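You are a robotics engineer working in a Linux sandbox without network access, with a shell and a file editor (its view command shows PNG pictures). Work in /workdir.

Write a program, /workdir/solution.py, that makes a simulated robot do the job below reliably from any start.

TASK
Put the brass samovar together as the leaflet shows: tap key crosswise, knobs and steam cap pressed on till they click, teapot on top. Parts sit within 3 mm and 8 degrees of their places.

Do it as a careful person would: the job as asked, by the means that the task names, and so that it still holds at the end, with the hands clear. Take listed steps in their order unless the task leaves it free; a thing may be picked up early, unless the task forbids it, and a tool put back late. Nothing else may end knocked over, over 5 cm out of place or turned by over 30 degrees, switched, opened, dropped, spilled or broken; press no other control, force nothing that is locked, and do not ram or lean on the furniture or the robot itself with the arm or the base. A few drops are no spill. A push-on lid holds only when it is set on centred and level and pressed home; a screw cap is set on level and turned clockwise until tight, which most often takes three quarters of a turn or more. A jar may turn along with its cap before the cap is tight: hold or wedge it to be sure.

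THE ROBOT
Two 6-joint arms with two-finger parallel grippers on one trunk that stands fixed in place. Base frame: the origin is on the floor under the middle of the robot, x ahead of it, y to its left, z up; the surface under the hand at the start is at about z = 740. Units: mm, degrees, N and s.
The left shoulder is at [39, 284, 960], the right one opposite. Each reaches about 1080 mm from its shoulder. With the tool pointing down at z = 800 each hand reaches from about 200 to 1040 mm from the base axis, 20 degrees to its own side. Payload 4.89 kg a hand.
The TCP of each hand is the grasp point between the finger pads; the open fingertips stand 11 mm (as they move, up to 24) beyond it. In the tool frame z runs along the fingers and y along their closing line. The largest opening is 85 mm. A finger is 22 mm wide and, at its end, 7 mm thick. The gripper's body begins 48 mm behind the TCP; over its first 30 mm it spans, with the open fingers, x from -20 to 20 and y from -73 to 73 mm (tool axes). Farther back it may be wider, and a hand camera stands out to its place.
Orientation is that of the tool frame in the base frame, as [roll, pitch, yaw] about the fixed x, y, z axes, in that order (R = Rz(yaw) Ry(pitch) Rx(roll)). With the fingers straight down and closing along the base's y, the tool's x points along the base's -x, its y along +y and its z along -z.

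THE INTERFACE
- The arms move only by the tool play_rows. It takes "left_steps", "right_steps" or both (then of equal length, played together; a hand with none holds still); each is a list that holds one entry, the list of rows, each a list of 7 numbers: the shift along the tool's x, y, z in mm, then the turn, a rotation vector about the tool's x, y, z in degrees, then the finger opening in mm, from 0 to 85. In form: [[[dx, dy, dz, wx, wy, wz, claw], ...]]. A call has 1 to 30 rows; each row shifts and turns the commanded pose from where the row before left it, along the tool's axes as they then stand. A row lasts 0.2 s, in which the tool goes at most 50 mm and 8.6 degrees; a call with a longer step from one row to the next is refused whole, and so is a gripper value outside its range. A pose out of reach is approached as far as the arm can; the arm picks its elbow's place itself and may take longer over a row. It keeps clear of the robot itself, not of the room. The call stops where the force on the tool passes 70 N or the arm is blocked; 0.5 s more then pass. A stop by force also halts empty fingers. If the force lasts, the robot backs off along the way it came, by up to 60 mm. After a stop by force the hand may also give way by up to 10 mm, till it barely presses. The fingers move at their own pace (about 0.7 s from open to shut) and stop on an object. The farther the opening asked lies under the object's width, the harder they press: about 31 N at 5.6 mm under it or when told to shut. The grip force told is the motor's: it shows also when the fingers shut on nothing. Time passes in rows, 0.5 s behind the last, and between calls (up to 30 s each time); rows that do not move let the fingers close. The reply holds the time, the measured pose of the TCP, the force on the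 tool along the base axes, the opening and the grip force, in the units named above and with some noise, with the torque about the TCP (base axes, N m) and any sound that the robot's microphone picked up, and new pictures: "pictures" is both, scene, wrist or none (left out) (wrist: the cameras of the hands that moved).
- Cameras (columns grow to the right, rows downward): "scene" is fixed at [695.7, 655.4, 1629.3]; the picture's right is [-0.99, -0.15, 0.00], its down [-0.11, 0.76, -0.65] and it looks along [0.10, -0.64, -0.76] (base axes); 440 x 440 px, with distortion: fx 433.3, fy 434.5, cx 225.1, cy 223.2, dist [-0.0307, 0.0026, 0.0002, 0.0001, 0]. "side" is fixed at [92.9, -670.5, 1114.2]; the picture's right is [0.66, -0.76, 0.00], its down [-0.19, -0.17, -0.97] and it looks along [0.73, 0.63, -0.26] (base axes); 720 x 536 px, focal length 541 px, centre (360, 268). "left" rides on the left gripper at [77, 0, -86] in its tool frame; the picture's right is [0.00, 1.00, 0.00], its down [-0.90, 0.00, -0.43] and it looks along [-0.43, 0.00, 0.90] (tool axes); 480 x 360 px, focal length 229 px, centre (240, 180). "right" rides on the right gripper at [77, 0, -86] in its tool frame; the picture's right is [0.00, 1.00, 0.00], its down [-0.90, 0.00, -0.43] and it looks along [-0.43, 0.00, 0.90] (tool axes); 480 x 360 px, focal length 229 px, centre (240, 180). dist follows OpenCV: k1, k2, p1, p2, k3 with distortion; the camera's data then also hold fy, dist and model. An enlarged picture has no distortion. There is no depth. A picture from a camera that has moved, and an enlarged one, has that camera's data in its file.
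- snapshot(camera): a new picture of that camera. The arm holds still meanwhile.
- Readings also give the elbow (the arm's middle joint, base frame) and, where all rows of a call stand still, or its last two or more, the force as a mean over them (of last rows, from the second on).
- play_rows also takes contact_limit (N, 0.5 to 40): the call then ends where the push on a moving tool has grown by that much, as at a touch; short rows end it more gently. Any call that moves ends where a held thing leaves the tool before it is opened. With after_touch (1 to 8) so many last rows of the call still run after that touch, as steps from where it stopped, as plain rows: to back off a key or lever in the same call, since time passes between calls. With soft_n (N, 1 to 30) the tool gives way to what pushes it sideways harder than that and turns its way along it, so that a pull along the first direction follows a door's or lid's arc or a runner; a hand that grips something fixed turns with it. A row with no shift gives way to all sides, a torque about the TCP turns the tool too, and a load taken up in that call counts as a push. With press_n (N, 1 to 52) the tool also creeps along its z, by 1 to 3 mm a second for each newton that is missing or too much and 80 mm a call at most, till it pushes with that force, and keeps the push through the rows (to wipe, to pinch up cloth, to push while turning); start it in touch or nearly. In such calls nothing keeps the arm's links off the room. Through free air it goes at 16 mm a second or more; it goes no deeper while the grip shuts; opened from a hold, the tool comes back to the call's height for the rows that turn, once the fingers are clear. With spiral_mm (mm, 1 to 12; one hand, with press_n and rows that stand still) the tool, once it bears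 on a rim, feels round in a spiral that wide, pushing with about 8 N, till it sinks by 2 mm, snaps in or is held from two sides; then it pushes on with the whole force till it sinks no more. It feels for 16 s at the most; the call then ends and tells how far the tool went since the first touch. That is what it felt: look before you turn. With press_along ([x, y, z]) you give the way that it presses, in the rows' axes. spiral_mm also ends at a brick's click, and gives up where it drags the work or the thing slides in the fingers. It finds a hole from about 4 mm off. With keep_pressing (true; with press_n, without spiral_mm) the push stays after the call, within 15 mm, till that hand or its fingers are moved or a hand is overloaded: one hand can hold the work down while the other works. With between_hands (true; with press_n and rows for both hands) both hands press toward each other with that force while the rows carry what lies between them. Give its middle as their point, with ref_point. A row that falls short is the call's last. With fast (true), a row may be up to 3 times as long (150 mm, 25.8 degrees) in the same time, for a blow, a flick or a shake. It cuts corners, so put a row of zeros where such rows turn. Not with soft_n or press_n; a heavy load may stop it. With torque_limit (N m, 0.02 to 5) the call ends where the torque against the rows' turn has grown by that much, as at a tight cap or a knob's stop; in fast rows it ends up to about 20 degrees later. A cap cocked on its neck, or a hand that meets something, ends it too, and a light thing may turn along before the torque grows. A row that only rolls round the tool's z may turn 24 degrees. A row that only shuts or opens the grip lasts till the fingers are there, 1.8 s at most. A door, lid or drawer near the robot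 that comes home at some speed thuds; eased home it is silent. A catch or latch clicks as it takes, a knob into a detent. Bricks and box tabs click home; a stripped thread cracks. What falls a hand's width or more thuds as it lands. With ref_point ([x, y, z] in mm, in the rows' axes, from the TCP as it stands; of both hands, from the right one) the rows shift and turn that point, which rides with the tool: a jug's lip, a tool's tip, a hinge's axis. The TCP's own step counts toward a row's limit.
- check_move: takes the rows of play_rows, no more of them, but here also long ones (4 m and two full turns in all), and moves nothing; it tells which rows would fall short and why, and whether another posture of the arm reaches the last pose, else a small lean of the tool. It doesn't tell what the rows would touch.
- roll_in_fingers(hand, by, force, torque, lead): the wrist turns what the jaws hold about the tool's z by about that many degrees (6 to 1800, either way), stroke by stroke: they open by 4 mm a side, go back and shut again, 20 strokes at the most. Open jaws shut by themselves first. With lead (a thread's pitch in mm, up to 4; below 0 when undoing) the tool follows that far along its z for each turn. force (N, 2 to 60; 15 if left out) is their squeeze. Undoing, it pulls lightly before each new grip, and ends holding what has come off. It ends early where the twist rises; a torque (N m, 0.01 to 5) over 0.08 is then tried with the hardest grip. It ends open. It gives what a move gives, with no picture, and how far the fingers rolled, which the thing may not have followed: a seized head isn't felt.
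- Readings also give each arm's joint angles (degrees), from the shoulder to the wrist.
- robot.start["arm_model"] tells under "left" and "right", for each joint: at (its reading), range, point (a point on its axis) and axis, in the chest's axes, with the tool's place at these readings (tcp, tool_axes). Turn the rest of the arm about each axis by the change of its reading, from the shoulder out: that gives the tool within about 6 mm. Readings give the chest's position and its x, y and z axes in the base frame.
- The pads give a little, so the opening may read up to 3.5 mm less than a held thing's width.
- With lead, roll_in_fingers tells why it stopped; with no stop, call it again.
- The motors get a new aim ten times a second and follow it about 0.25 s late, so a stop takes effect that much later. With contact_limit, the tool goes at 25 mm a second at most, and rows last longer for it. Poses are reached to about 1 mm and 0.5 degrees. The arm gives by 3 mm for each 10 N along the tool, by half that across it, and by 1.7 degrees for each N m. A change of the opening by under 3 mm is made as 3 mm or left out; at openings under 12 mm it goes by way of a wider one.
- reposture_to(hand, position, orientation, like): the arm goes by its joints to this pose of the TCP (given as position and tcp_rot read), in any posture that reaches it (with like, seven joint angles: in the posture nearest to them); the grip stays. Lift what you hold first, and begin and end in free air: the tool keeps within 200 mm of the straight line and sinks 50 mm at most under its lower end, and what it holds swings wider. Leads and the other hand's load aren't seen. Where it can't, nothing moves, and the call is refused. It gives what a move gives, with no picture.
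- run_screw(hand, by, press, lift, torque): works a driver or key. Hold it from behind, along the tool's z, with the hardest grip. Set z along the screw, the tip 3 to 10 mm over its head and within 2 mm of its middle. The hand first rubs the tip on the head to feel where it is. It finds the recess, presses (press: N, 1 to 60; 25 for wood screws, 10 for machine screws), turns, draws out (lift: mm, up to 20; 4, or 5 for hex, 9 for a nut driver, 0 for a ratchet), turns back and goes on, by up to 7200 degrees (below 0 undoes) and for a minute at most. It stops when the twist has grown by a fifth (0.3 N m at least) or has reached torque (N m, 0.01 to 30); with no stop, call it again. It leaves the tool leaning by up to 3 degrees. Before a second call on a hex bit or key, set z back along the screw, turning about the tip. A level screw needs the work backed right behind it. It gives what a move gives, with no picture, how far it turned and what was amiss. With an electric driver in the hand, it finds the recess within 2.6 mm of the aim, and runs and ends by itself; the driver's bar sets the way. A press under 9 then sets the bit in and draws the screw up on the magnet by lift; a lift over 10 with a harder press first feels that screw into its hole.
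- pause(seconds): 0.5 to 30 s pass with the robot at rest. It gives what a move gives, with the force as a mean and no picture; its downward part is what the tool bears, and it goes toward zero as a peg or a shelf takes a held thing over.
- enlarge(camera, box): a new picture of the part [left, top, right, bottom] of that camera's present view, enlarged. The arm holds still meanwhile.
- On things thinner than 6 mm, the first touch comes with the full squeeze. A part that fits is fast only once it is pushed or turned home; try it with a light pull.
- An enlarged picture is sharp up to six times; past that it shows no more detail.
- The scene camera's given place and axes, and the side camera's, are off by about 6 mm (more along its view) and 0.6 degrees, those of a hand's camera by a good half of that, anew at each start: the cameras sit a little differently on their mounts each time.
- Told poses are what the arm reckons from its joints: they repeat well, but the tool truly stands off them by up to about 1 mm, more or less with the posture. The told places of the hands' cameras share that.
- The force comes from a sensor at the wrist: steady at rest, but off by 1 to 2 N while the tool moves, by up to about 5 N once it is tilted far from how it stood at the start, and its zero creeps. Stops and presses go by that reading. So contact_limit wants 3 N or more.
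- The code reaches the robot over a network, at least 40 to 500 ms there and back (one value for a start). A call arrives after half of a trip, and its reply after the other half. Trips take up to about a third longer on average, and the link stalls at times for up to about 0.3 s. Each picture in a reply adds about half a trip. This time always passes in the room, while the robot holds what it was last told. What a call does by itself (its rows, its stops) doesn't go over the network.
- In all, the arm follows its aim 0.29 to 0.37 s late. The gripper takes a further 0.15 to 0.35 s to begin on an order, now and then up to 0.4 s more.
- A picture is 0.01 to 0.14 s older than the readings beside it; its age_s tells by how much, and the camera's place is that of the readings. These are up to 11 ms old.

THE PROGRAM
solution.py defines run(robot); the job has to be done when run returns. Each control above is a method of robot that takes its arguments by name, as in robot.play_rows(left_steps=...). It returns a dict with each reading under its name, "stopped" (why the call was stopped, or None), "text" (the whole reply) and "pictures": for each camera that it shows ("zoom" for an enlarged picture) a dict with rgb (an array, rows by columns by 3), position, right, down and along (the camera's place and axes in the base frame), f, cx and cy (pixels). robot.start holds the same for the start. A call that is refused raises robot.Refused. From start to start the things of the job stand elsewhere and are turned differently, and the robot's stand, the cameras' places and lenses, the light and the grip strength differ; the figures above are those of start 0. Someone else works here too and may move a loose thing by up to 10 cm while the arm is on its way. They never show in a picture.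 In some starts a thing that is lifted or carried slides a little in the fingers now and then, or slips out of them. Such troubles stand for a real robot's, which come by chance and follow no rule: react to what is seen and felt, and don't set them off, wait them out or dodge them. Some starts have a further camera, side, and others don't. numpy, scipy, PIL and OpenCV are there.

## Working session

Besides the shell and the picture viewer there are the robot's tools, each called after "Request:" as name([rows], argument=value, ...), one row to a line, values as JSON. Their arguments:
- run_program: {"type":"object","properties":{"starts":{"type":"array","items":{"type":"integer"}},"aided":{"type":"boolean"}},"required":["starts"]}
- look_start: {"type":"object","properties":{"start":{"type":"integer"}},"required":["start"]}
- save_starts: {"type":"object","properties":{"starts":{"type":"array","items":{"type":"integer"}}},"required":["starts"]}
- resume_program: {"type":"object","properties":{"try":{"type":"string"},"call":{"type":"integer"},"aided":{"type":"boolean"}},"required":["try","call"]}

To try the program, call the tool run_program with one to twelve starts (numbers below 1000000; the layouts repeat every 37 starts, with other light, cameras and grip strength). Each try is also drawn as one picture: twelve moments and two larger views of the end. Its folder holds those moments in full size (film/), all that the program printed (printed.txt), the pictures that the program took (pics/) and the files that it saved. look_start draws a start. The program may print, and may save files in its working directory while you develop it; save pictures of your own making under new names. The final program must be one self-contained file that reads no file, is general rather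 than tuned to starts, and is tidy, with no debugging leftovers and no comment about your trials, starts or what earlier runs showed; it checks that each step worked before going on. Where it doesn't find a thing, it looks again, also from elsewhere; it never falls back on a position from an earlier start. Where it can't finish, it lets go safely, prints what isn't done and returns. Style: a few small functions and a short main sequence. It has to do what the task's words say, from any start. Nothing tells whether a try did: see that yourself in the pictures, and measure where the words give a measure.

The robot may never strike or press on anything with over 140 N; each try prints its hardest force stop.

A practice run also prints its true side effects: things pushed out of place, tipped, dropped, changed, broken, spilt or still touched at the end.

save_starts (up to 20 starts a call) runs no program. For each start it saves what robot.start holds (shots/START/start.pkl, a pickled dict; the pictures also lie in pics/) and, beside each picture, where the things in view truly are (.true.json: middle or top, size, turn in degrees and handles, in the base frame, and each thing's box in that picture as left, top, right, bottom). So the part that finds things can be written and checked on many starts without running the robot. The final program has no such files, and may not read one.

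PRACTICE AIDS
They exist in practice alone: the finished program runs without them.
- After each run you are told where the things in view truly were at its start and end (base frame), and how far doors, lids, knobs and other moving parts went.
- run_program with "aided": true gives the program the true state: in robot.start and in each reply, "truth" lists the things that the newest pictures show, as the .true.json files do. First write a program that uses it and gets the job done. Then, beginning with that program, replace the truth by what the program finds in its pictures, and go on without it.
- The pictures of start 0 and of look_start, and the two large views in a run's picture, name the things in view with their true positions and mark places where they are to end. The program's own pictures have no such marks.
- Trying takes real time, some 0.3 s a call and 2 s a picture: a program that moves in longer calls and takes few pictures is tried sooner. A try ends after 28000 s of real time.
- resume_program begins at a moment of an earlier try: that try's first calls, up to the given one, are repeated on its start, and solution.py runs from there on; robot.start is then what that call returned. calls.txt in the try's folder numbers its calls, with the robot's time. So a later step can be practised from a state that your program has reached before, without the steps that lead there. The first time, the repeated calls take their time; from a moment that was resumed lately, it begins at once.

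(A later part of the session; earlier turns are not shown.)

View /workdir/runs/001_start0/pics/001_zoom.png

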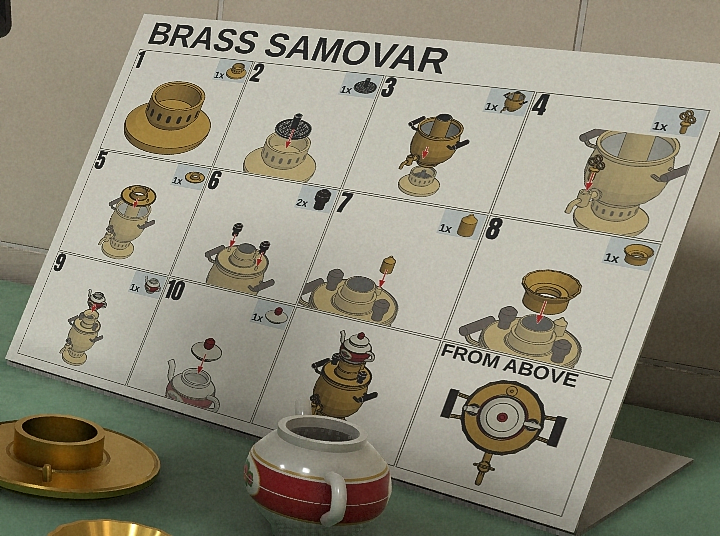

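View /workdir/runs/001_start0/pics/002_zoom.png

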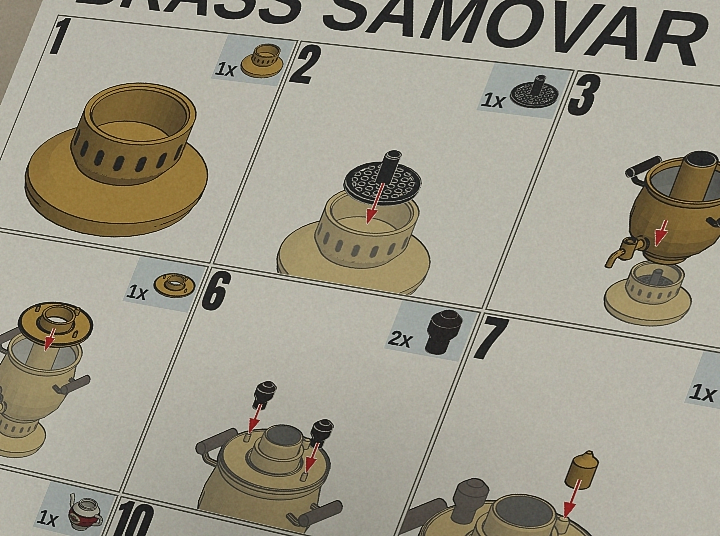

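View /workdir/runs/001_start0/pics/003_zoom.png

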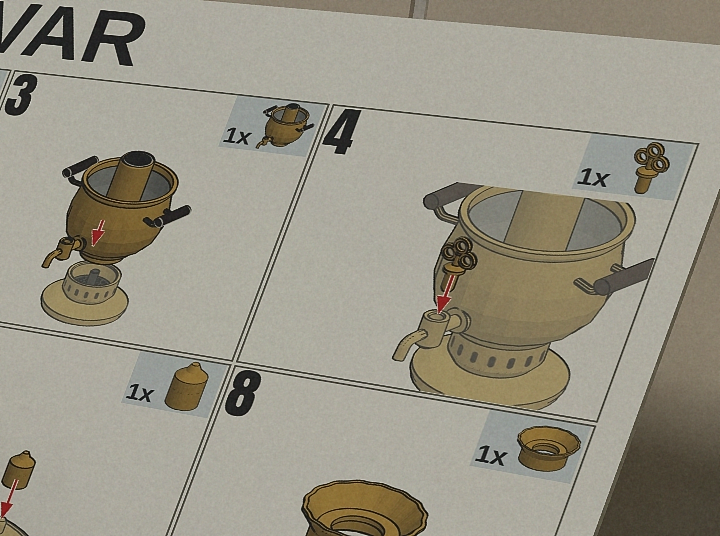

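View /workdir/runs/001_start0/pics/004_zoom.png

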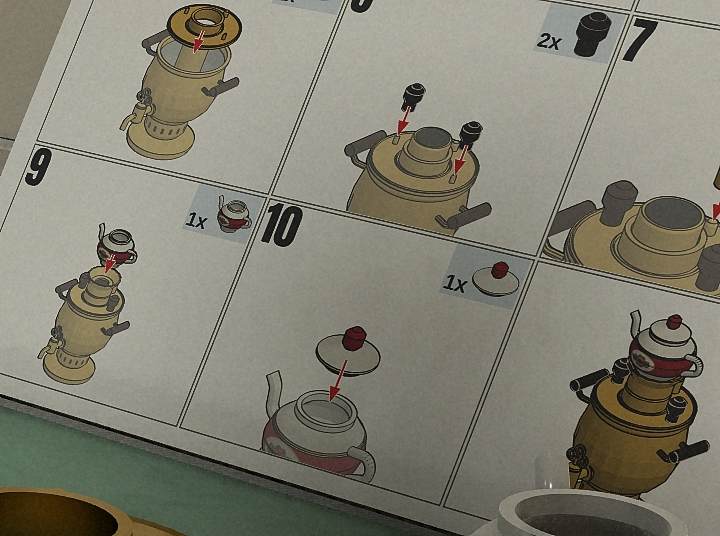

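View /workdir/runs/001_start0/pics/005_zoom.png

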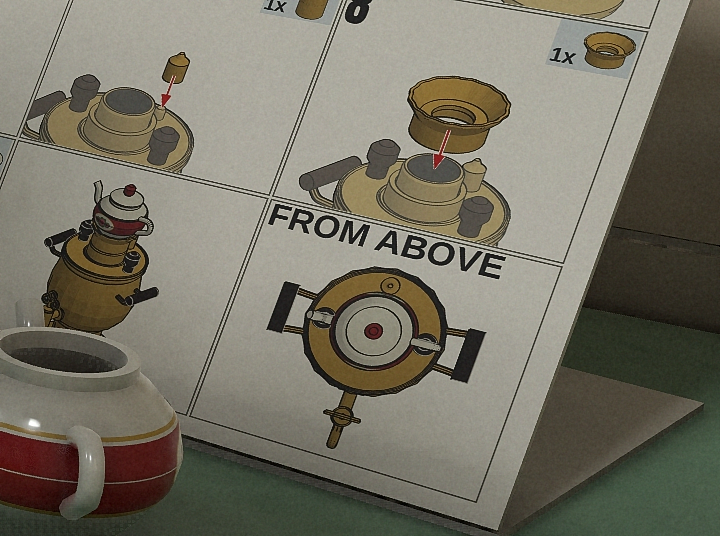

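View /workdir/runs/001_start0/film.png

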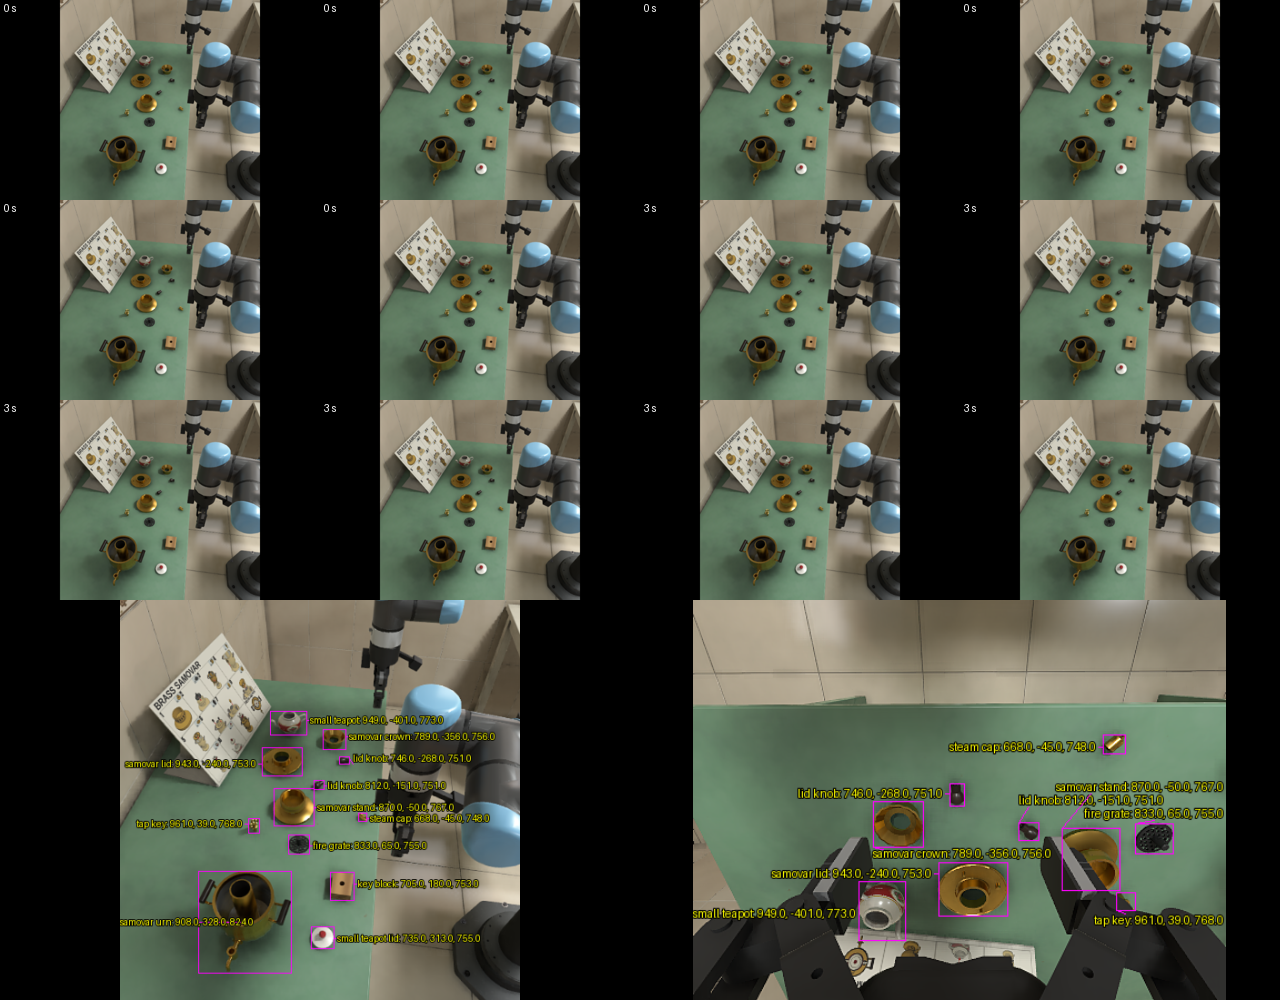

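View /workdir/runs/001_start0/pics/007_zoom.png

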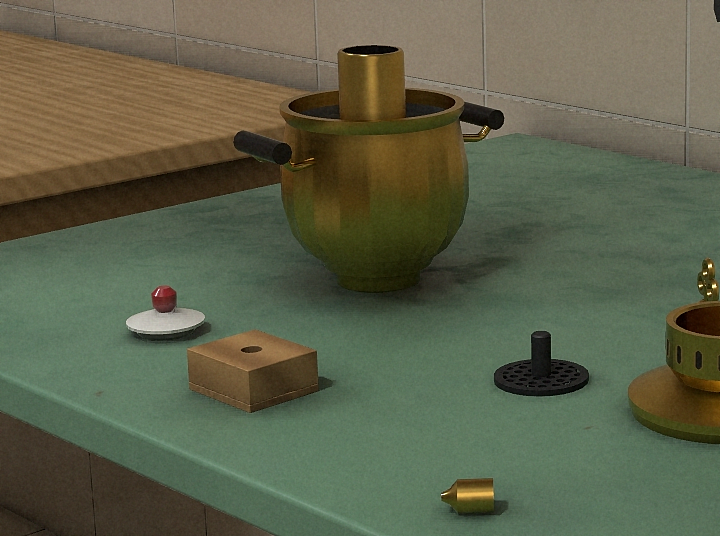

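View /workdir/runs/001_start0/pics/008_zoom.png

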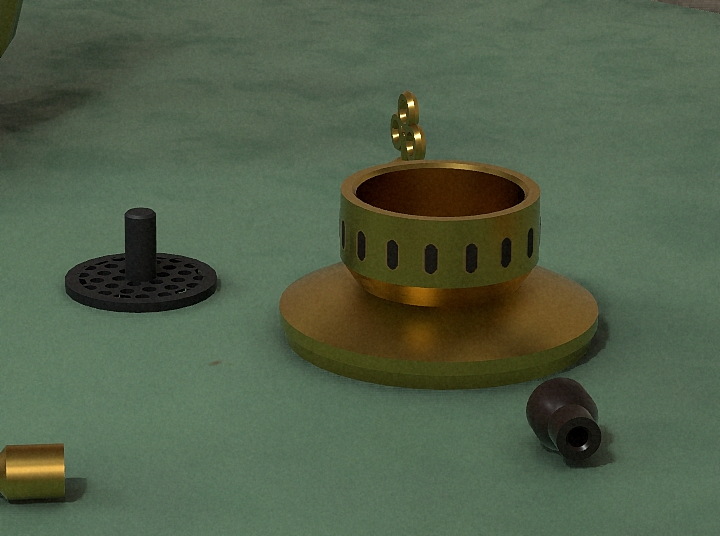

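View /workdir/runs/001_start0/pics/009_zoom.png

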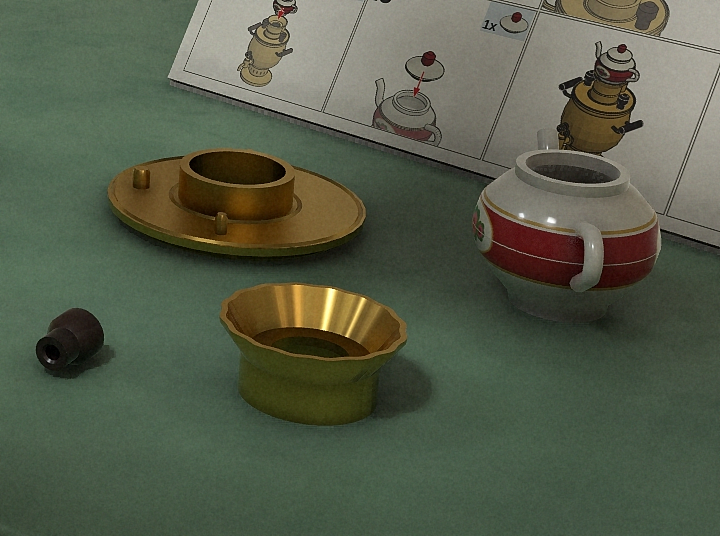

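View /workdir/runs/001_start0/pics/010_zoom.png

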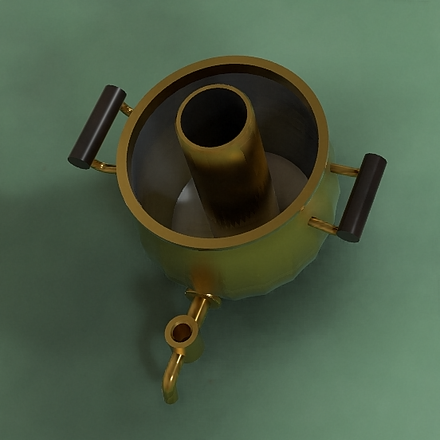

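View /workdir/runs/001_start0/pics/011_zoom.png

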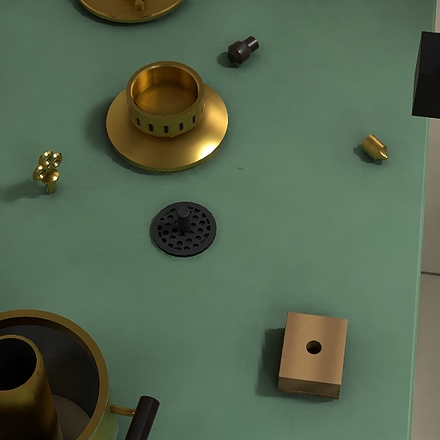

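```bash
cd /workdir; cat > /tmp/a.py <<'EOF'
import pickle, json, glob, numpy as np
from PIL import Image
for s in range(20):
    st=pickle.load(open(f'shots/{s}/start.pkl','rb'))
    T={}
    for f in glob.glob(f'shots/{s}/pics/*.true.json'):
        for t in json.load(open(f))['things']:
            T[(t['name'],tuple(t['centre']))]=t
    print('start',s,list(st['pictures']), st['left_position'], st['right_position'], st['chest position'], np.round(st['pictures']['scene']['position']), st['pictures']['scene']['rgb'].shape, st['pictures']['left']['rgb'].shape,st['pictures']['left']['f'])
    for k in sorted(T):
        t=T[k]
        if s<4: print('   ',t['name'],t['centre'],t['size'],t['yaw'],t['tilt'],t['foot_top_z'])
ims=[]
W=Image.new('RGB',(440*4,440*3))
for i,s in enumerate(range(12)):
    st=pickle.load(open(f'shots/{s}/start.pkl','rb'))
    W.paste(Image.fromarray(st['pictures']['scene']['rgb']),(440*(i%4),440*(i//4)))
W.save('/tmp/m.png')
EOF
python3 /tmp/a.py
```

```text
start 0 ['scene', 'right', 'left', 'side'] [609.3, 201.1, 1028.3] [665.7, -264.7, 1010.5] [0.0, -0.0, 959.8] [ 696.  655. 1629.] (440, 440, 3) (360, 480, 3) 229.1
    fire grate [833.0, 65.0, 755.0] [58.0, 58.0, 30.0] 27.0 0 [740.0, 770.0]
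    key block [705.0, 180.0, 753.0] [60.0, 50.0, 26.0] -90.0 0 [740.0, 766.0]
    lid knob [746.0, -268.0, 751.0] [22.0, 22.0, 31.0] -176.0 90 [740.0, 762.0]
    lid knob [812.0, -151.0, 751.0] [22.0, 22.0, 31.0] -128.0 90 [740.0, 762.0]
    samovar crown [789.0, -356.0, 756.0] [74.0, 74.0, 33.0] 8.0 0 [740.0, 773.0]
    samovar lid [943.0, -240.0, 753.0] [128.0, 125.0, 27.0] 20.0 0 [740.0, 767.0]
    samovar stand [870.0, -50.0, 767.0] [116.0, 116.0, 55.0] -90.0 0 [740.0, 795.0]
    samovar urn [908.0, 328.0, 824.0] [191.0, 190.0, 168.0] 173.0 0 [740.0, 908.0]
    small teapot [949.0, -401.0, 773.0] [130.0, 77.0, 66.0] -150.0 0 [740.0, 806.0]
    small teapot lid [735.0, 313.0, 755.0] [50.0, 50.0, 31.0] 77.0 0 [740.0, 771.0]
    steam cap [668.0, -45.0, 748.0] [17.0, 17.0, 26.0] 137.0 90 [740.0, 757.0]
    tap key [961.0, 39.0, 768.0] [35.0, 17.0, 56.0] 58.0 0 [740.0, 795.0]
start 1 ['scene', 'right', 'left', 'side'] [539.2, 251.9, 1072.6] [690.6, -291.0, 1028.5] [0.0, 0.1, 960.1] [ 501.  505. 1715.] (440, 440, 3) (360, 480, 3) 229.1
    fire grate [759.0, -9.0, 755.0] [58.0, 58.0, 30.0] -71.0 0 [740.0, 770.0]
    key block [796.0, 241.0, 753.0] [60.0, 50.0, 26.0] -94.0 0 [740.0, 766.0]
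    lid knob [747.0, -77.0, 751.0] [22.0, 22.0, 31.0] 98.0 90 [740.0, 762.0]
    lid knob [993.0, 15.0, 751.0] [22.0, 22.0, 31.0] -53.0 90 [740.0, 762.0]
    samovar crown [714.0, -331.0, 756.0] [74.0, 74.0, 33.0] 161.0 0 [740.0, 773.0]
    samovar lid [856.0, -213.0, 753.0] [128.0, 125.0, 27.0] -95.0 0 [740.0, 767.0]
    samovar stand [870.0, -50.0, 767.0] [116.0, 116.0, 55.0] -90.0 0 [740.0, 795.0]
    samovar urn [1021.0, 175.0, 824.0] [191.0, 190.0, 168.0] 90.0 0 [740.0, 908.0]
    small teapot [853.0, -467.0, 773.0] [130.0, 77.0, 66.0] 179.0 0 [740.0, 806.0]
    small teapot lid [669.0, 349.0, 755.0] [50.0, 50.0, 31.0] 68.0 0 [740.0, 771.0]
    steam cap [755.0, -150.0, 748.0] [17.0, 17.0, 26.0] 68.0 90 [740.0, 757.0]
    tap key [720.0, 216.0, 748.0] [35.0, 17.0, 56.0] 88.0 99 [732.0, 764.0]
start 2 ['scene', 'right', 'left', 'side'] [541.0, 147.2, 1059.5] [657.7, -330.8, 1003.7] [0.2, -0.0, 960.1] [ 687. -827. 1627.] (440, 440, 3) (360, 480, 3) 229.1
    fire grate [719.0, -3.0, 755.0] [58.0, 58.0, 30.0] 82.0 0 [740.0, 770.0]
    key block [705.0, 180.0, 753.0] [60.0, 50.0, 26.0] -90.0 0 [740.0, 766.0]
    lid knob [700.0, -363.0, 751.0] [22.0, 22.0, 31.0] 134.0 90 [740.0, 762.0]
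    lid knob [827.0, -370.0, 751.0] [22.0, 22.0, 31.0] -93.0 90 [740.0, 762.0]
    samovar crown [766.0, -459.0, 756.0] [74.0, 74.0, 33.0] -62.0 0 [740.0, 773.0]
    samovar lid [803.0, -242.0, 753.0] [128.0, 125.0, 27.0] -83.0 0 [740.0, 767.0]
    samovar stand [870.0, -50.0, 767.0] [116.0, 116.0, 55.0] -90.0 0 [740.0, 795.0]
    samovar urn [953.0, 237.0, 824.0] [191.0, 190.0, 168.0] -129.0 0 [740.0, 908.0]
    small teapot [917.0, -508.0, 773.0] [130.0, 77.0, 66.0] -62.0 0 [740.0, 806.0]
    small teapot lid [707.0, 295.0, 755.0] [50.0, 50.0, 31.0] 62.0 0 [740.0, 771.0]
    steam cap [948.0, -161.0, 748.0] [17.0, 17.0, 26.0] 23.0 90 [740.0, 757.0]
    tap key [799.0, 419.0, 768.0] [35.0, 17.0, 56.0] -85.0 0 [740.0, 795.0]
start 3 ['scene', 'right', 'left', 'side'] [494.8, 263.5, 1072.5] [534.8, -167.7, 1074.1] [-0.1, -0.1, 960.2] [ 507. -893. 1821.] (440, 440, 3) (360, 480, 3) 229.1
    fire grate [830.0, 561.0, 755.0] [58.0, 58.0, 30.0] 18.0 0 [740.0, 770.0]
    key block [655.0, 330.0, 753.0] [60.0, 50.0, 26.0] -90.0 0 [740.0, 766.0]
    lid knob [647.0, -78.0, 751.0] [22.0, 22.0, 31.0] -132.0 90 [740.0, 762.0]
    lid knob [716.0, -97.0, 751.0] [22.0, 22.0, 31.0] 19.0 90 [740.0, 762.0]
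    samovar crown [732.0, -269.0, 756.0] [74.0, 74.0, 33.0] 104.0 0 [740.0, 773.0]
    samovar lid [832.0, -47.0, 753.0] [128.0, 125.0, 27.0] 94.0 0 [740.0, 767.0]
    samovar urn [888.0, 298.0, 824.0] [191.0, 190.0, 168.0] 89.0 0 [740.0, 908.0]
    small teapot [897.0, -347.0, 773.0] [130.0, 77.0, 66.0] 77.0 0 [740.0, 806.0]
    small teapot lid [680.0, 41.0, 755.0] [50.0, 50.0, 31.0] 21.0 0 [740.0, 771.0]
    steam cap [816.0, -147.0, 748.0] [17.0, 17.0, 26.0] -67.0 90 [740.0, 757.0]
    tap key [707.0, 107.0, 768.0] [35.0, 17.0, 56.0] 161.0 0 [740.0, 795.0]
start 4 ['scene', 'right', 'left', 'side'] [595.6, 473.3, 1038.9] [597.0, -164.3, 1031.7] [-0.0, 0.0, 959.9] [1150. -939. 1717.] (440, 440, 3) (360, 480, 3) 229.1
start 5 ['scene', 'right', 'left', 'side'] [669.6, 283.3, 1030.0] [661.5, -283.7, 1095.7] [0.0, -0.1, 960.0] [1151. -688. 1616.] (440, 440, 3) (360, 480, 3) 229.1
start 6 ['scene', 'right', 'left', 'side'] [556.3, 331.1, 1049.9] [650.3, -207.4, 1047.7] [0.1, 0.1, 960.1] [  436. -1150.  1636.] (440, 440, 3) (360, 480, 3) 229.1
start 7 ['scene', 'right', 'left', 'side'] [636.1, 243.2, 1049.3] [609.1, -353.0, 1046.2] [-0.1, 0.1, 960.0] [1122. -510. 1709.] (440, 440, 3) (360, 480, 3) 229.1
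start 8 ['scene', 'right', 'left', 'side'] [598.6, 244.4, 1019.2] [586.3, -264.6, 1003.4] [-0.0, 0.1, 959.9] [ 667. -606. 1738.] (440, 440, 3) (360, 480, 3) 229.1
start 9 ['scene', 'right', 'left', 'side'] [623.7, 202.0, 1076.5] [655.7, -359.3, 1003.2] [0.0, -0.0, 960.0] [1087. -813. 1468.] (440, 440, 3) (360, 480, 3) 229.1
start 10 ['scene', 'right', 'left', 'side'] [492.8, 267.1, 1096.4] [558.0, -227.2, 999.4] [-0.1, -0.0, 960.2] [1085. -799. 1500.] (440, 440, 3) (360, 480, 3) 229.1
start 11 ['scene', 'right', 'left', 'side'] [512.1, 341.4, 1069.1] [521.4, -205.4, 1075.5] [-0.1, 0.1, 960.0] [ 1137. -1061.  1679.] (440, 440, 3) (360, 480, 3) 229.1
start 12 ['scene', 'right', 'left', 'side'] [661.3, 328.1, 999.3] [592.2, -218.6, 1074.4] [0.0, 0.1, 960.0] [ 558. -616. 1692.] (440, 440, 3) (360, 480, 3) 229.1
start 13 ['scene', 'right', 'left', 'side'] [643.7, 144.5, 1048.9] [675.3, -377.1, 996.9] [0.3, -0.0, 960.1] [1026. -925. 1414.] (440, 440, 3) (360, 480, 3) 229.1
start 14 ['scene', 'right', 'left', 'side'] [515.9, 221.1, 1073.9] [629.8, -307.8, 1041.0] [0.1, 0.0, 960.1] [ 794. -777. 2016.] (440, 440, 3) (360, 480, 3) 229.1
start 15 ['scene', 'right', 'left', 'side'] [530.1, 182.2, 1018.3] [486.9, -338.9, 1088.5] [0.1, 0.0, 960.3] [ 752. -851. 1623.] (440, 440, 3) (360, 480, 3) 229.1
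start 16 ['scene', 'right', 'left', 'side'] [593.2, 424.4, 1006.3] [599.6, -194.9, 1069.6] [-0.2, -0.2, 960.1] [ 412. -763. 1441.] (440, 440, 3) (360, 480, 3) 229.1
start 17 ['scene', 'right', 'left', 'side'] [541.4, 145.5, 1054.1] [552.4, -217.8, 1028.6] [-0.2, -0.1, 960.0] [ 669. -800. 1652.] (440, 440, 3) (360, 480, 3) 229.1
start 18 ['scene', 'right', 'left', 'side'] [579.6, 284.5, 1052.8] [691.8, -307.7, 1057.0] [0.0, 0.1, 960.1] [ 178. -704. 1435.] (440, 440, 3) (360, 480, 3) 229.1
start 19 ['scene', 'right', 'left', 'side'] [540.1, 149.8, 1002.6] [678.7, -353.2, 1082.5] [-0.1, 0.1, 960.2] [ 470.  751. 2027.] (440, 440, 3) (360, 480, 3) 229.1
```

View /tmp/m.png

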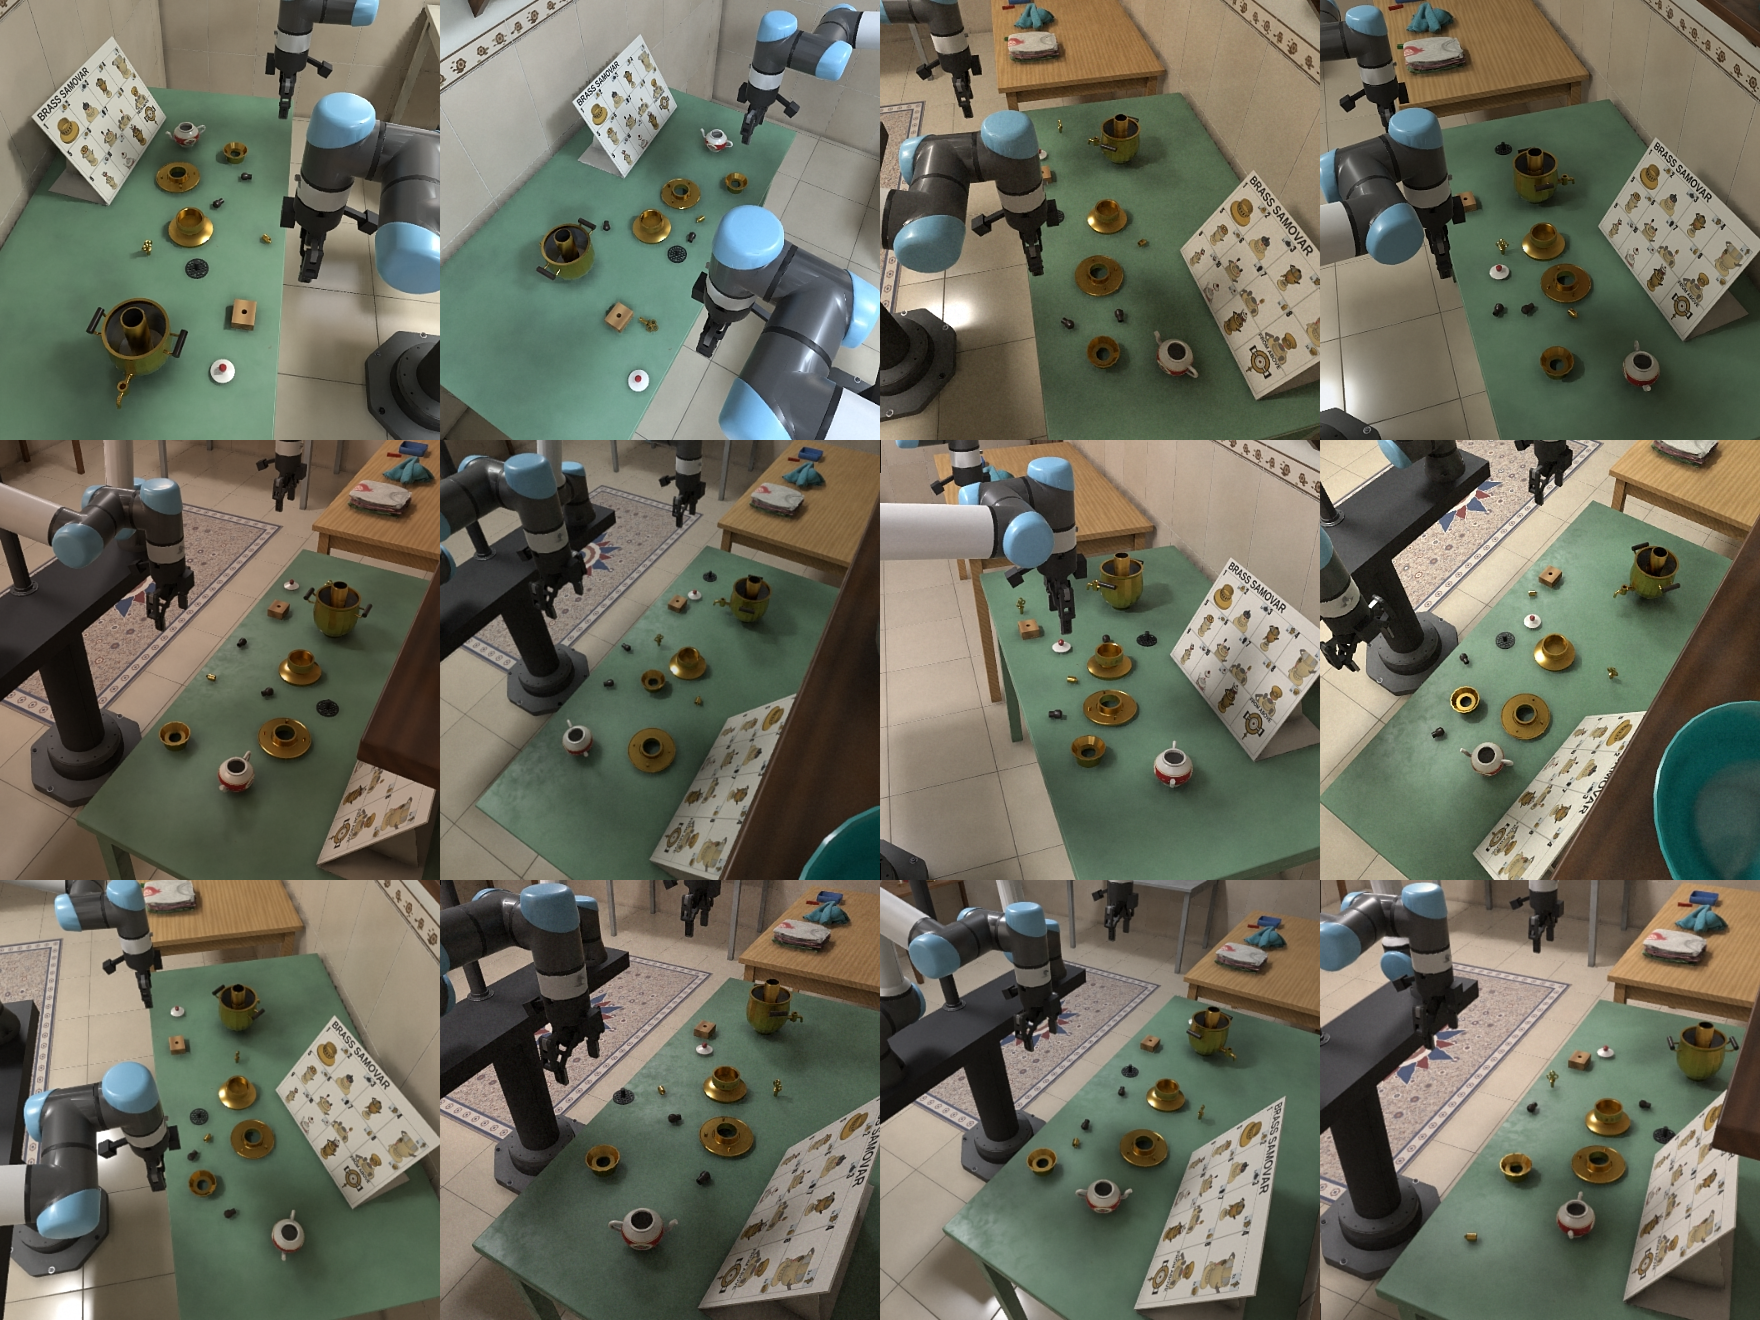

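```bash
cd /workdir; cat > /tmp/a.py <<'EOF'
import pickle, json, glob, numpy as np
from collections import defaultdict
D=defaultdict(list)
for s in range(20):
    T={}
    for f in glob.glob(f'shots/{s}/pics/*.true.json'):
        for t in json.load(open(f))['things']:
            T[(t['name'],tuple(t['centre']))]=t
    for k in sorted(T):
        t=T[k]
        D[t['name']].append((s,t))
for n in D:
    print(n, set(tuple(t['size']) for s,t in D[n]))
    print('   ', '; '.join(f"{s}:{int(t['centre'][0])},{int(t['centre'][1])},{int(t['centre'][2])} y{int(t['yaw'])} t{t['tilt']}" for s,t in D[n]))
EOF
python3 /tmp/a.py
```

```text
fire grate {(58.0, 58.0, 30.0)}
    0:833,65,755 y27 t0; 1:759,-9,755 y-71 t0; 2:719,-3,755 y82 t0; 3:830,561,755 y18 t0; 4:935,6,755 y55 t0; 5:734,396,755 y36 t0; 6:959,85,755 y-93 t0; 7:676,-41,755 y172 t0; 8:690,-8,755 y108 t0; 9:597,-155,755 y136 t0; 10:664,61,755 y35 t0; 11:969,58,755 y116 t0; 12:736,79,755 y178 t0; 13:627,7,755 y34 t0; 14:979,143,755 y100 t0; 15:712,-155,755 y-16 t0; 16:742,225,755 y80 t0; 17:706,-124,755 y-141 t0; 18:642,97,755 y36 t0; 19:722,26,755 y64 t0
key block {(60.0, 50.0, 26.0)}
    0:705,180,753 y-90 t0; 1:796,241,753 y-94 t0; 2:705,180,753 y-90 t0; 3:655,330,753 y-90 t0; 4:655,330,753 y-90 t0; 5:705,180,753 y-90 t0; 6:655,230,753 y-90 t0; 7:655,230,753 y-90 t0; 8:655,280,753 y-90 t0; 9:655,230,753 y-90 t0; 10:655,230,753 y-90 t0; 11:655,280,753 y-90 t0; 12:705,230,753 y-90 t0; 13:655,230,753 y-90 t0; 14:655,280,753 y-90 t0; 15:705,130,753 y-90 t0; 16:655,330,753 y-90 t0; 17:655,180,753 y-90 t0; 18:655,230,753 y-90 t0; 19:724,168,753 y-71 t0
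lid knob {(22.0, 22.0, 31.0)}
    0:746,-268,751 y-176 t90; 0:812,-151,751 y-128 t90; 1:747,-77,751 y98 t90; 1:993,15,751 y-53 t90; 2:700,-363,751 y134 t90; 2:827,-370,751 y-93 t90; 3:647,-78,751 y-132 t90; 3:716,-97,751 y19 t90; 4:625,131,751 y-97 t90; 4:778,-20,751 y-127 t90; 5:661,-90,751 y171 t90; 5:697,-238,751 y-132 t90; 6:639,-149,751 y162 t90; 6:848,110,751 y-104 t90; 7:622,-158,751 y-24 t90; 7:705,-365,751 y-117 t90; 8:654,-136,751 y42 t90; 8:728,-317,751 y17 t90; 9:757,-170,751 y45 t90; 9:897,-301,751 y-106 t90; 10:676,-224,751 y105 t90; 10:694,-47,751 y112 t90; 11:619,21,751 y82 t90; 11:890,152,751 y-2 t90; 12:666,-276,751 y149 t90; 12:810,-214,751 y-67 t90; 13:757,-151,751 y-176 t90; 13:933,-246,751 y95 t90; 14:645,-30,751 y-99 t90; 14:703,84,751 y-165 t90; 15:721,-56,751 y-94 t90; 15:775,-48,751 y-129 t90; 16:812,245,751 y-132 t90; 16:911,29,751 y70 t90; 17:717,-209,751 y-30 t90; 17:982,-22,751 y150 t90; 18:726,-153,751 y72 t90; 18:935,-299,751 y-150 t90; 19:704,-159,751 y-75 t90; 19:950,93,751 y156 t90
samovar crown {(74.0, 74.0, 33.0)}
    0:789,-356,756 y8 t0; 1:714,-331,756 y161 t0; 2:766,-459,756 y-62 t0; 3:732,-269,756 y104 t0; 4:649,-271,756 y-140 t0; 5:814,-170,756 y172 t0; 6:673,-299,756 y45 t0; 7:711,-260,756 y-82 t0; 8:669,-230,756 y-89 t0; 9:687,-372,756 y132 t0; 10:660,-397,756 y-166 t0; 11:686,-212,756 y-78 t0; 12:811,-316,756 y120 t0; 13:667,-371,756 y-17 t0; 14:662,-281,756 y180 t0; 15:756,-420,756 y-79 t0; 16:666,-304,756 y151 t0; 17:716,-390,756 y149 t0; 18:778,-352,756 y-15 t0; 19:828,-434,756 y30 t0
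samovar lid {(128.0, 125.0, 27.0)}
    0:943,-240,753 y20 t0; 1:856,-213,753 y-95 t0; 2:803,-242,753 y-83 t0; 3:832,-47,753 y94 t0; 4:878,-141,753 y16 t0; 5:922,-354,753 y-161 t0; 6:767,-161,753 y87 t0; 7:861,-203,753 y-81 t0; 8:832,-113,753 y-139 t0; 9:891,-162,753 y121 t0; 10:852,-210,753 y-119 t0; 11:852,-111,753 y89 t0; 12:966,-172,753 y-144 t0; 13:877,-143,753 y179 t0; 14:851,-138,753 y11 t0; 15:966,-241,753 y178 t0; 16:791,-149,753 y-172 t0; 17:904,-213,753 y-97 t0; 18:845,-171,753 y-72 t0; 19:839,-182,753 y62 t0
samovar stand {(116.0, 116.0, 55.0)}
    0:870,-50,767 y-90 t0; 1:870,-50,767 y-90 t0; 2:870,-50,767 y-90 t0; 4:820,100,767 y-90 t0; 6:820,0,767 y-90 t0; 7:820,0,767 y-90 t0; 8:820,50,767 y-90 t0; 9:820,0,767 y-90 t0; 10:820,0,767 y-90 t0; 13:820,0,767 y-90 t0; 17:820,-50,767 y-90 t0; 18:820,0,767 y-90 t0; 19:870,0,767 y-90 t0
samovar urn {(191.0, 190.0, 168.0)}
    0:908,328,824 y173 t0; 1:1021,175,824 y90 t0; 2:953,237,824 y-129 t0; 3:888,298,824 y89 t0; 4:841,343,824 y179 t0; 5:917,248,824 y-78 t0; 6:937,312,824 y-137 t0; 7:919,334,824 y-34 t0; 8:900,363,824 y128 t0; 9:842,352,824 y124 t0; 10:861,295,824 y73 t0; 11:976,382,824 y-156 t0; 12:936,269,824 y-159 t0; 13:1014,242,824 y177 t0; 14:879,377,824 y86 t0; 15:1095,129,824 y177 t0; 16:988,414,824 y32 t0; 17:983,238,824 y154 t0; 18:890,315,824 y66 t0; 19:913,377,824 y47 t0
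small teapot {(130.0, 77.0, 66.0)}
    0:949,-401,773 y-150 t0; 1:853,-467,773 y179 t0; 2:917,-508,773 y-62 t0; 3:897,-347,773 y77 t0; 4:834,-311,773 y87 t0; 5:748,-442,773 y153 t0; 6:819,-412,773 y64 t0; 7:857,-352,773 y21 t0; 8:857,-404,773 y63 t0; 9:854,-479,773 y-152 t0; 10:847,-407,773 y-150 t0; 11:871,-311,773 y101 t0; 12:982,-397,773 y-23 t0; 13:879,-449,773 y-150 t0; 14:799,-322,773 y20 t0; 15:955,-430,773 y108 t0; 16:782,-332,773 y-88 t0; 17:897,-474,773 y-96 t0; 18:840,-493,773 y-166 t0; 19:974,-465,773 y34 t0
small teapot lid {(50.0, 50.0, 31.0)}
    0:735,313,755 y77 t0; 1:669,349,755 y68 t0; 2:707,295,755 y62 t0; 3:680,41,755 y21 t0; 4:635,482,755 y133 t0; 5:735,260,755 y-166 t0; 6:722,120,755 y-28 t0; 7:705,56,755 y-68 t0; 8:673,446,755 y36 t0; 9:697,136,755 y-65 t0; 10:736,462,755 y11 t0; 11:709,358,755 y-154 t0; 12:749,386,755 y30 t0; 13:735,184,755 y-150 t0; 14:721,149,755 y178 t0; 15:690,32,755 y113 t0; 16:642,145,755 y44 t0; 17:797,113,755 y14 t0; 18:710,435,755 y140 t0; 19:841,174,755 y-5 t0
steam cap {(17.0, 17.0, 26.0)}
    0:668,-45,748 y137 t90; 1:755,-150,748 y68 t90; 2:948,-161,748 y23 t90; 3:816,-147,748 y-67 t90; 4:616,-38,748 y-176 t90; 5:959,-152,748 y100 t90; 6:713,-32,748 y-32 t90; 7:646,145,748 y42 t90; 8:705,-86,748 y49 t90; 9:679,-93,748 y-43 t90; 10:688,-288,748 y112 t90; 11:682,-422,748 y-159 t90; 12:814,-126,748 y-127 t90; 13:781,-93,748 y-142 t90; 14:660,-127,748 y38 t90; 15:789,-224,748 y-9 t90; 16:645,-125,748 y-178 t90; 17:657,-306,748 y131 t90; 18:987,-263,748 y88 t90; 19:957,-246,748 y33 t90
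tap key {(35.0, 17.0, 56.0)}
    0:961,39,768 y58 t0; 1:720,216,748 y88 t99; 2:799,419,768 y-85 t0; 3:707,107,768 y161 t0; 4:759,503,768 y37 t0; 5:745,-21,768 y56 t0; 6:657,342,768 y29 t0; 7:991,22,768 y176 t0; 8:843,179,768 y-124 t0; 9:948,41,768 y145 t0; 10:940,-23,768 y85 t0; 11:626,141,768 y-158 t0; 12:846,96,768 y-77 t0; 13:717,48,768 y131 t0; 14:694,35,768 y55 t0; 15:891,110,768 y6 t0; 16:936,196,768 y-7 t0; 17:619,364,768 y-80 t0; 18:790,146,768 y73 t0; 19:719,80,748 y-136 t101
```

```bash
mkdir -p /workdir/dev; cd /workdir/dev; cat > kin_test.py <<'EOF'
import pickle, numpy as np
from scipy.spatial.transform import Rotation as Rot
np.set_printoptions(precision=2,suppress=True,linewidth=150)
for s in (0,5,9):
    st=pickle.load(open(f'../shots/{s}/start.pkl','rb'))
    for side in ('left','right'):
        m=st['arm_model'][side]
        # zero configuration
        idx=[0,1,3,4,5,6]
        pts=[np.array(m['point'][i]) for i in idx]; ax=[np.array(m['axis'][i]) for i in idx]
        tcp=np.array(m['tcp']); R=np.array(m['tool_axes']).T
        q=np.array([m['at'][i] for i in idx])
        q0=np.array([0,0,90,90,90,0])
        for k in range(5,-1,-1):
            r=Rot.from_rotvec(np.radians(q0[k]-q[k])*ax[k]/np.linalg.norm(ax[k])).as_matrix()
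            for j in range(k+1,6):
                pts[j]=pts[k]+r@(pts[j]-pts[k]); ax[j]=r@ax[j]
            tcp=pts[k]+r@(tcp-pts[k]); R=r@R
        print(s,side,[p for p in pts],'\n   ',ax,tcp,R.ravel())
    print(st['chest axes'], st['chest position'])
EOF
python3 kin_test.py; python3 -c "
import cv2,scipy,numpy;print(cv2.__version__,scipy.__version__,numpy.__version__)
import importlib
for m in ('matplotlib','numba','torch','sklearn','skimage','mujoco'):
    try: importlib.import_module(m);print(m,'ok')
    except Exception as e: print(m,'no')
"; free -g; df -h /workdir
```

```text
0 left [array([ 60., 420.,   0.]), array([ 60.  , 281.95,   0.  ]), array([ 59.97, 413.04, 424.97]), array([452.02, 412.95, 424.99]), array([451.97, 285.92, 424.99]), array([551.93, 285.99, 324.93])] 
    [array([ 0.,  0., -1.]), array([0., 1., 0.]), array([ 0.,  1., -0.]), array([-0., -1.,  0.]), array([ 1., -0., -0.]), array([ 0., -0.,  1.])] [552.02 285.97 182.93] [-1.  0. -0.  0.  1.  0.  0.  0. -1.]
0 right [array([  60., -420.,    0.]), array([  60.06, -282.01,    0.  ]), array([  60.04, -413.04,  425.01]), array([ 451.98, -413.06,  424.97]), array([ 452.05, -286.08,  424.97]), array([ 552.05, -286.02,  325.01])] 
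    [array([0., 0., 1.]), array([0., 1., 0.]), array([ 0.,  1., -0.]), array([-0., -1.,  0.]), array([-1.,  0.,  0.]), array([-0., -0., -1.])] [ 552.05 -286.04  182.91] [-1.  0. -0.  0.  1. -0.  0. -0. -1.]
[[1.0, -0.0004, 0.0], [0.0004, 1.0, 0.0], [0.0, 0.0, 1.0]] [0.0, -0.0, 959.8]
5 left [array([ 60., 420.,   0.]), array([ 60.05, 282.  ,   0.  ]), array([ 59.99, 413.02, 425.01]), array([452.08, 413.04, 425.01]), array([451.99, 286.04, 425.01]), array([552.06, 286.05, 324.97])] 
    [array([ 0.,  0., -1.]), array([-0.,  1.,  0.]), array([-0.,  1.,  0.]), array([ 0., -1., -0.]), array([ 1.,  0., -0.]), array([ 0., -0.,  1.])] [552.01 286.05 182.97] [-1. -0. -0. -0.  1.  0.  0.  0. -1.]
5 right [array([  60., -420.,    0.]), array([  60., -282.,    0.]), array([  60.01, -412.98,  424.97]), array([ 452.05, -412.98,  424.93]), array([ 452.  , -285.98,  424.93]), array([ 552.05, -286.02,  324.98])] 
    [array([0., 0., 1.]), array([0., 1., 0.]), array([0., 1., 0.]), array([-0., -1.,  0.]), array([-1.,  0.,  0.]), array([-0., -0., -1.])] [ 551.97 -286.02  182.88] [-1.  0. -0.  0.  1. -0.  0. -0. -1.]
[[1.0, -0.0004, 0.0], [0.0004, 1.0, 0.0], [0.0, 0.0, 1.0]] [0.0, -0.1, 960.0]
9 left [array([ 60., 420.,   0.]), array([ 60.05, 281.97,   0.  ]), array([ 59.98, 412.96, 424.98]), array([452.06, 413.02, 424.97]), array([452.03, 285.99, 424.97]), array([552.06, 286.03, 324.94])] 
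    [array([ 0.,  0., -1.]), array([-0.,  1.,  0.]), array([-0.,  1.,  0.]), array([ 0., -1., -0.]), array([ 1.,  0., -0.]), array([0., 0., 1.])] [551.99 286.03 182.94] [-1.  0. -0.  0.  1. -0.  0. -0. -1.]
9 right [array([  60., -420.,    0.]), array([  59.98, -281.96,    0.  ]), array([  59.96, -413.03,  425.  ]), array([ 452.01, -412.99,  424.98]), array([ 452.05, -286.03,  424.98]), array([ 552.02, -285.96,  324.97])] 
    [array([0., 0., 1.]), array([0., 1., 0.]), array([ 0.,  1., -0.]), array([-0., -1.,  0.]), array([-1.,  0., -0.]), array([-0., -0., -1.])] [ 551.95 -286.05  182.97] [-1. -0. -0. -0.  1. -0.  0. -0. -1.]
[[1.0, -0.0004, 0.0], [0.0004, 1.0, 0.0], [0.0, 0.0, 1.0]] [0.0, -0.0, 960.0]
4.12.0 1.16.1 2.3.5
matplotlib no
numba no
torch no
sklearn no
skimage no
mujoco ok
               total        used        free      shared  buff/cache   available
Mem:               3           0           3           0           0           3
Swap:              0           0           0
Filesystem      Size  Used Avail Use% Mounted on
/dev/vda        252G  1.4G   80G   2% /
```

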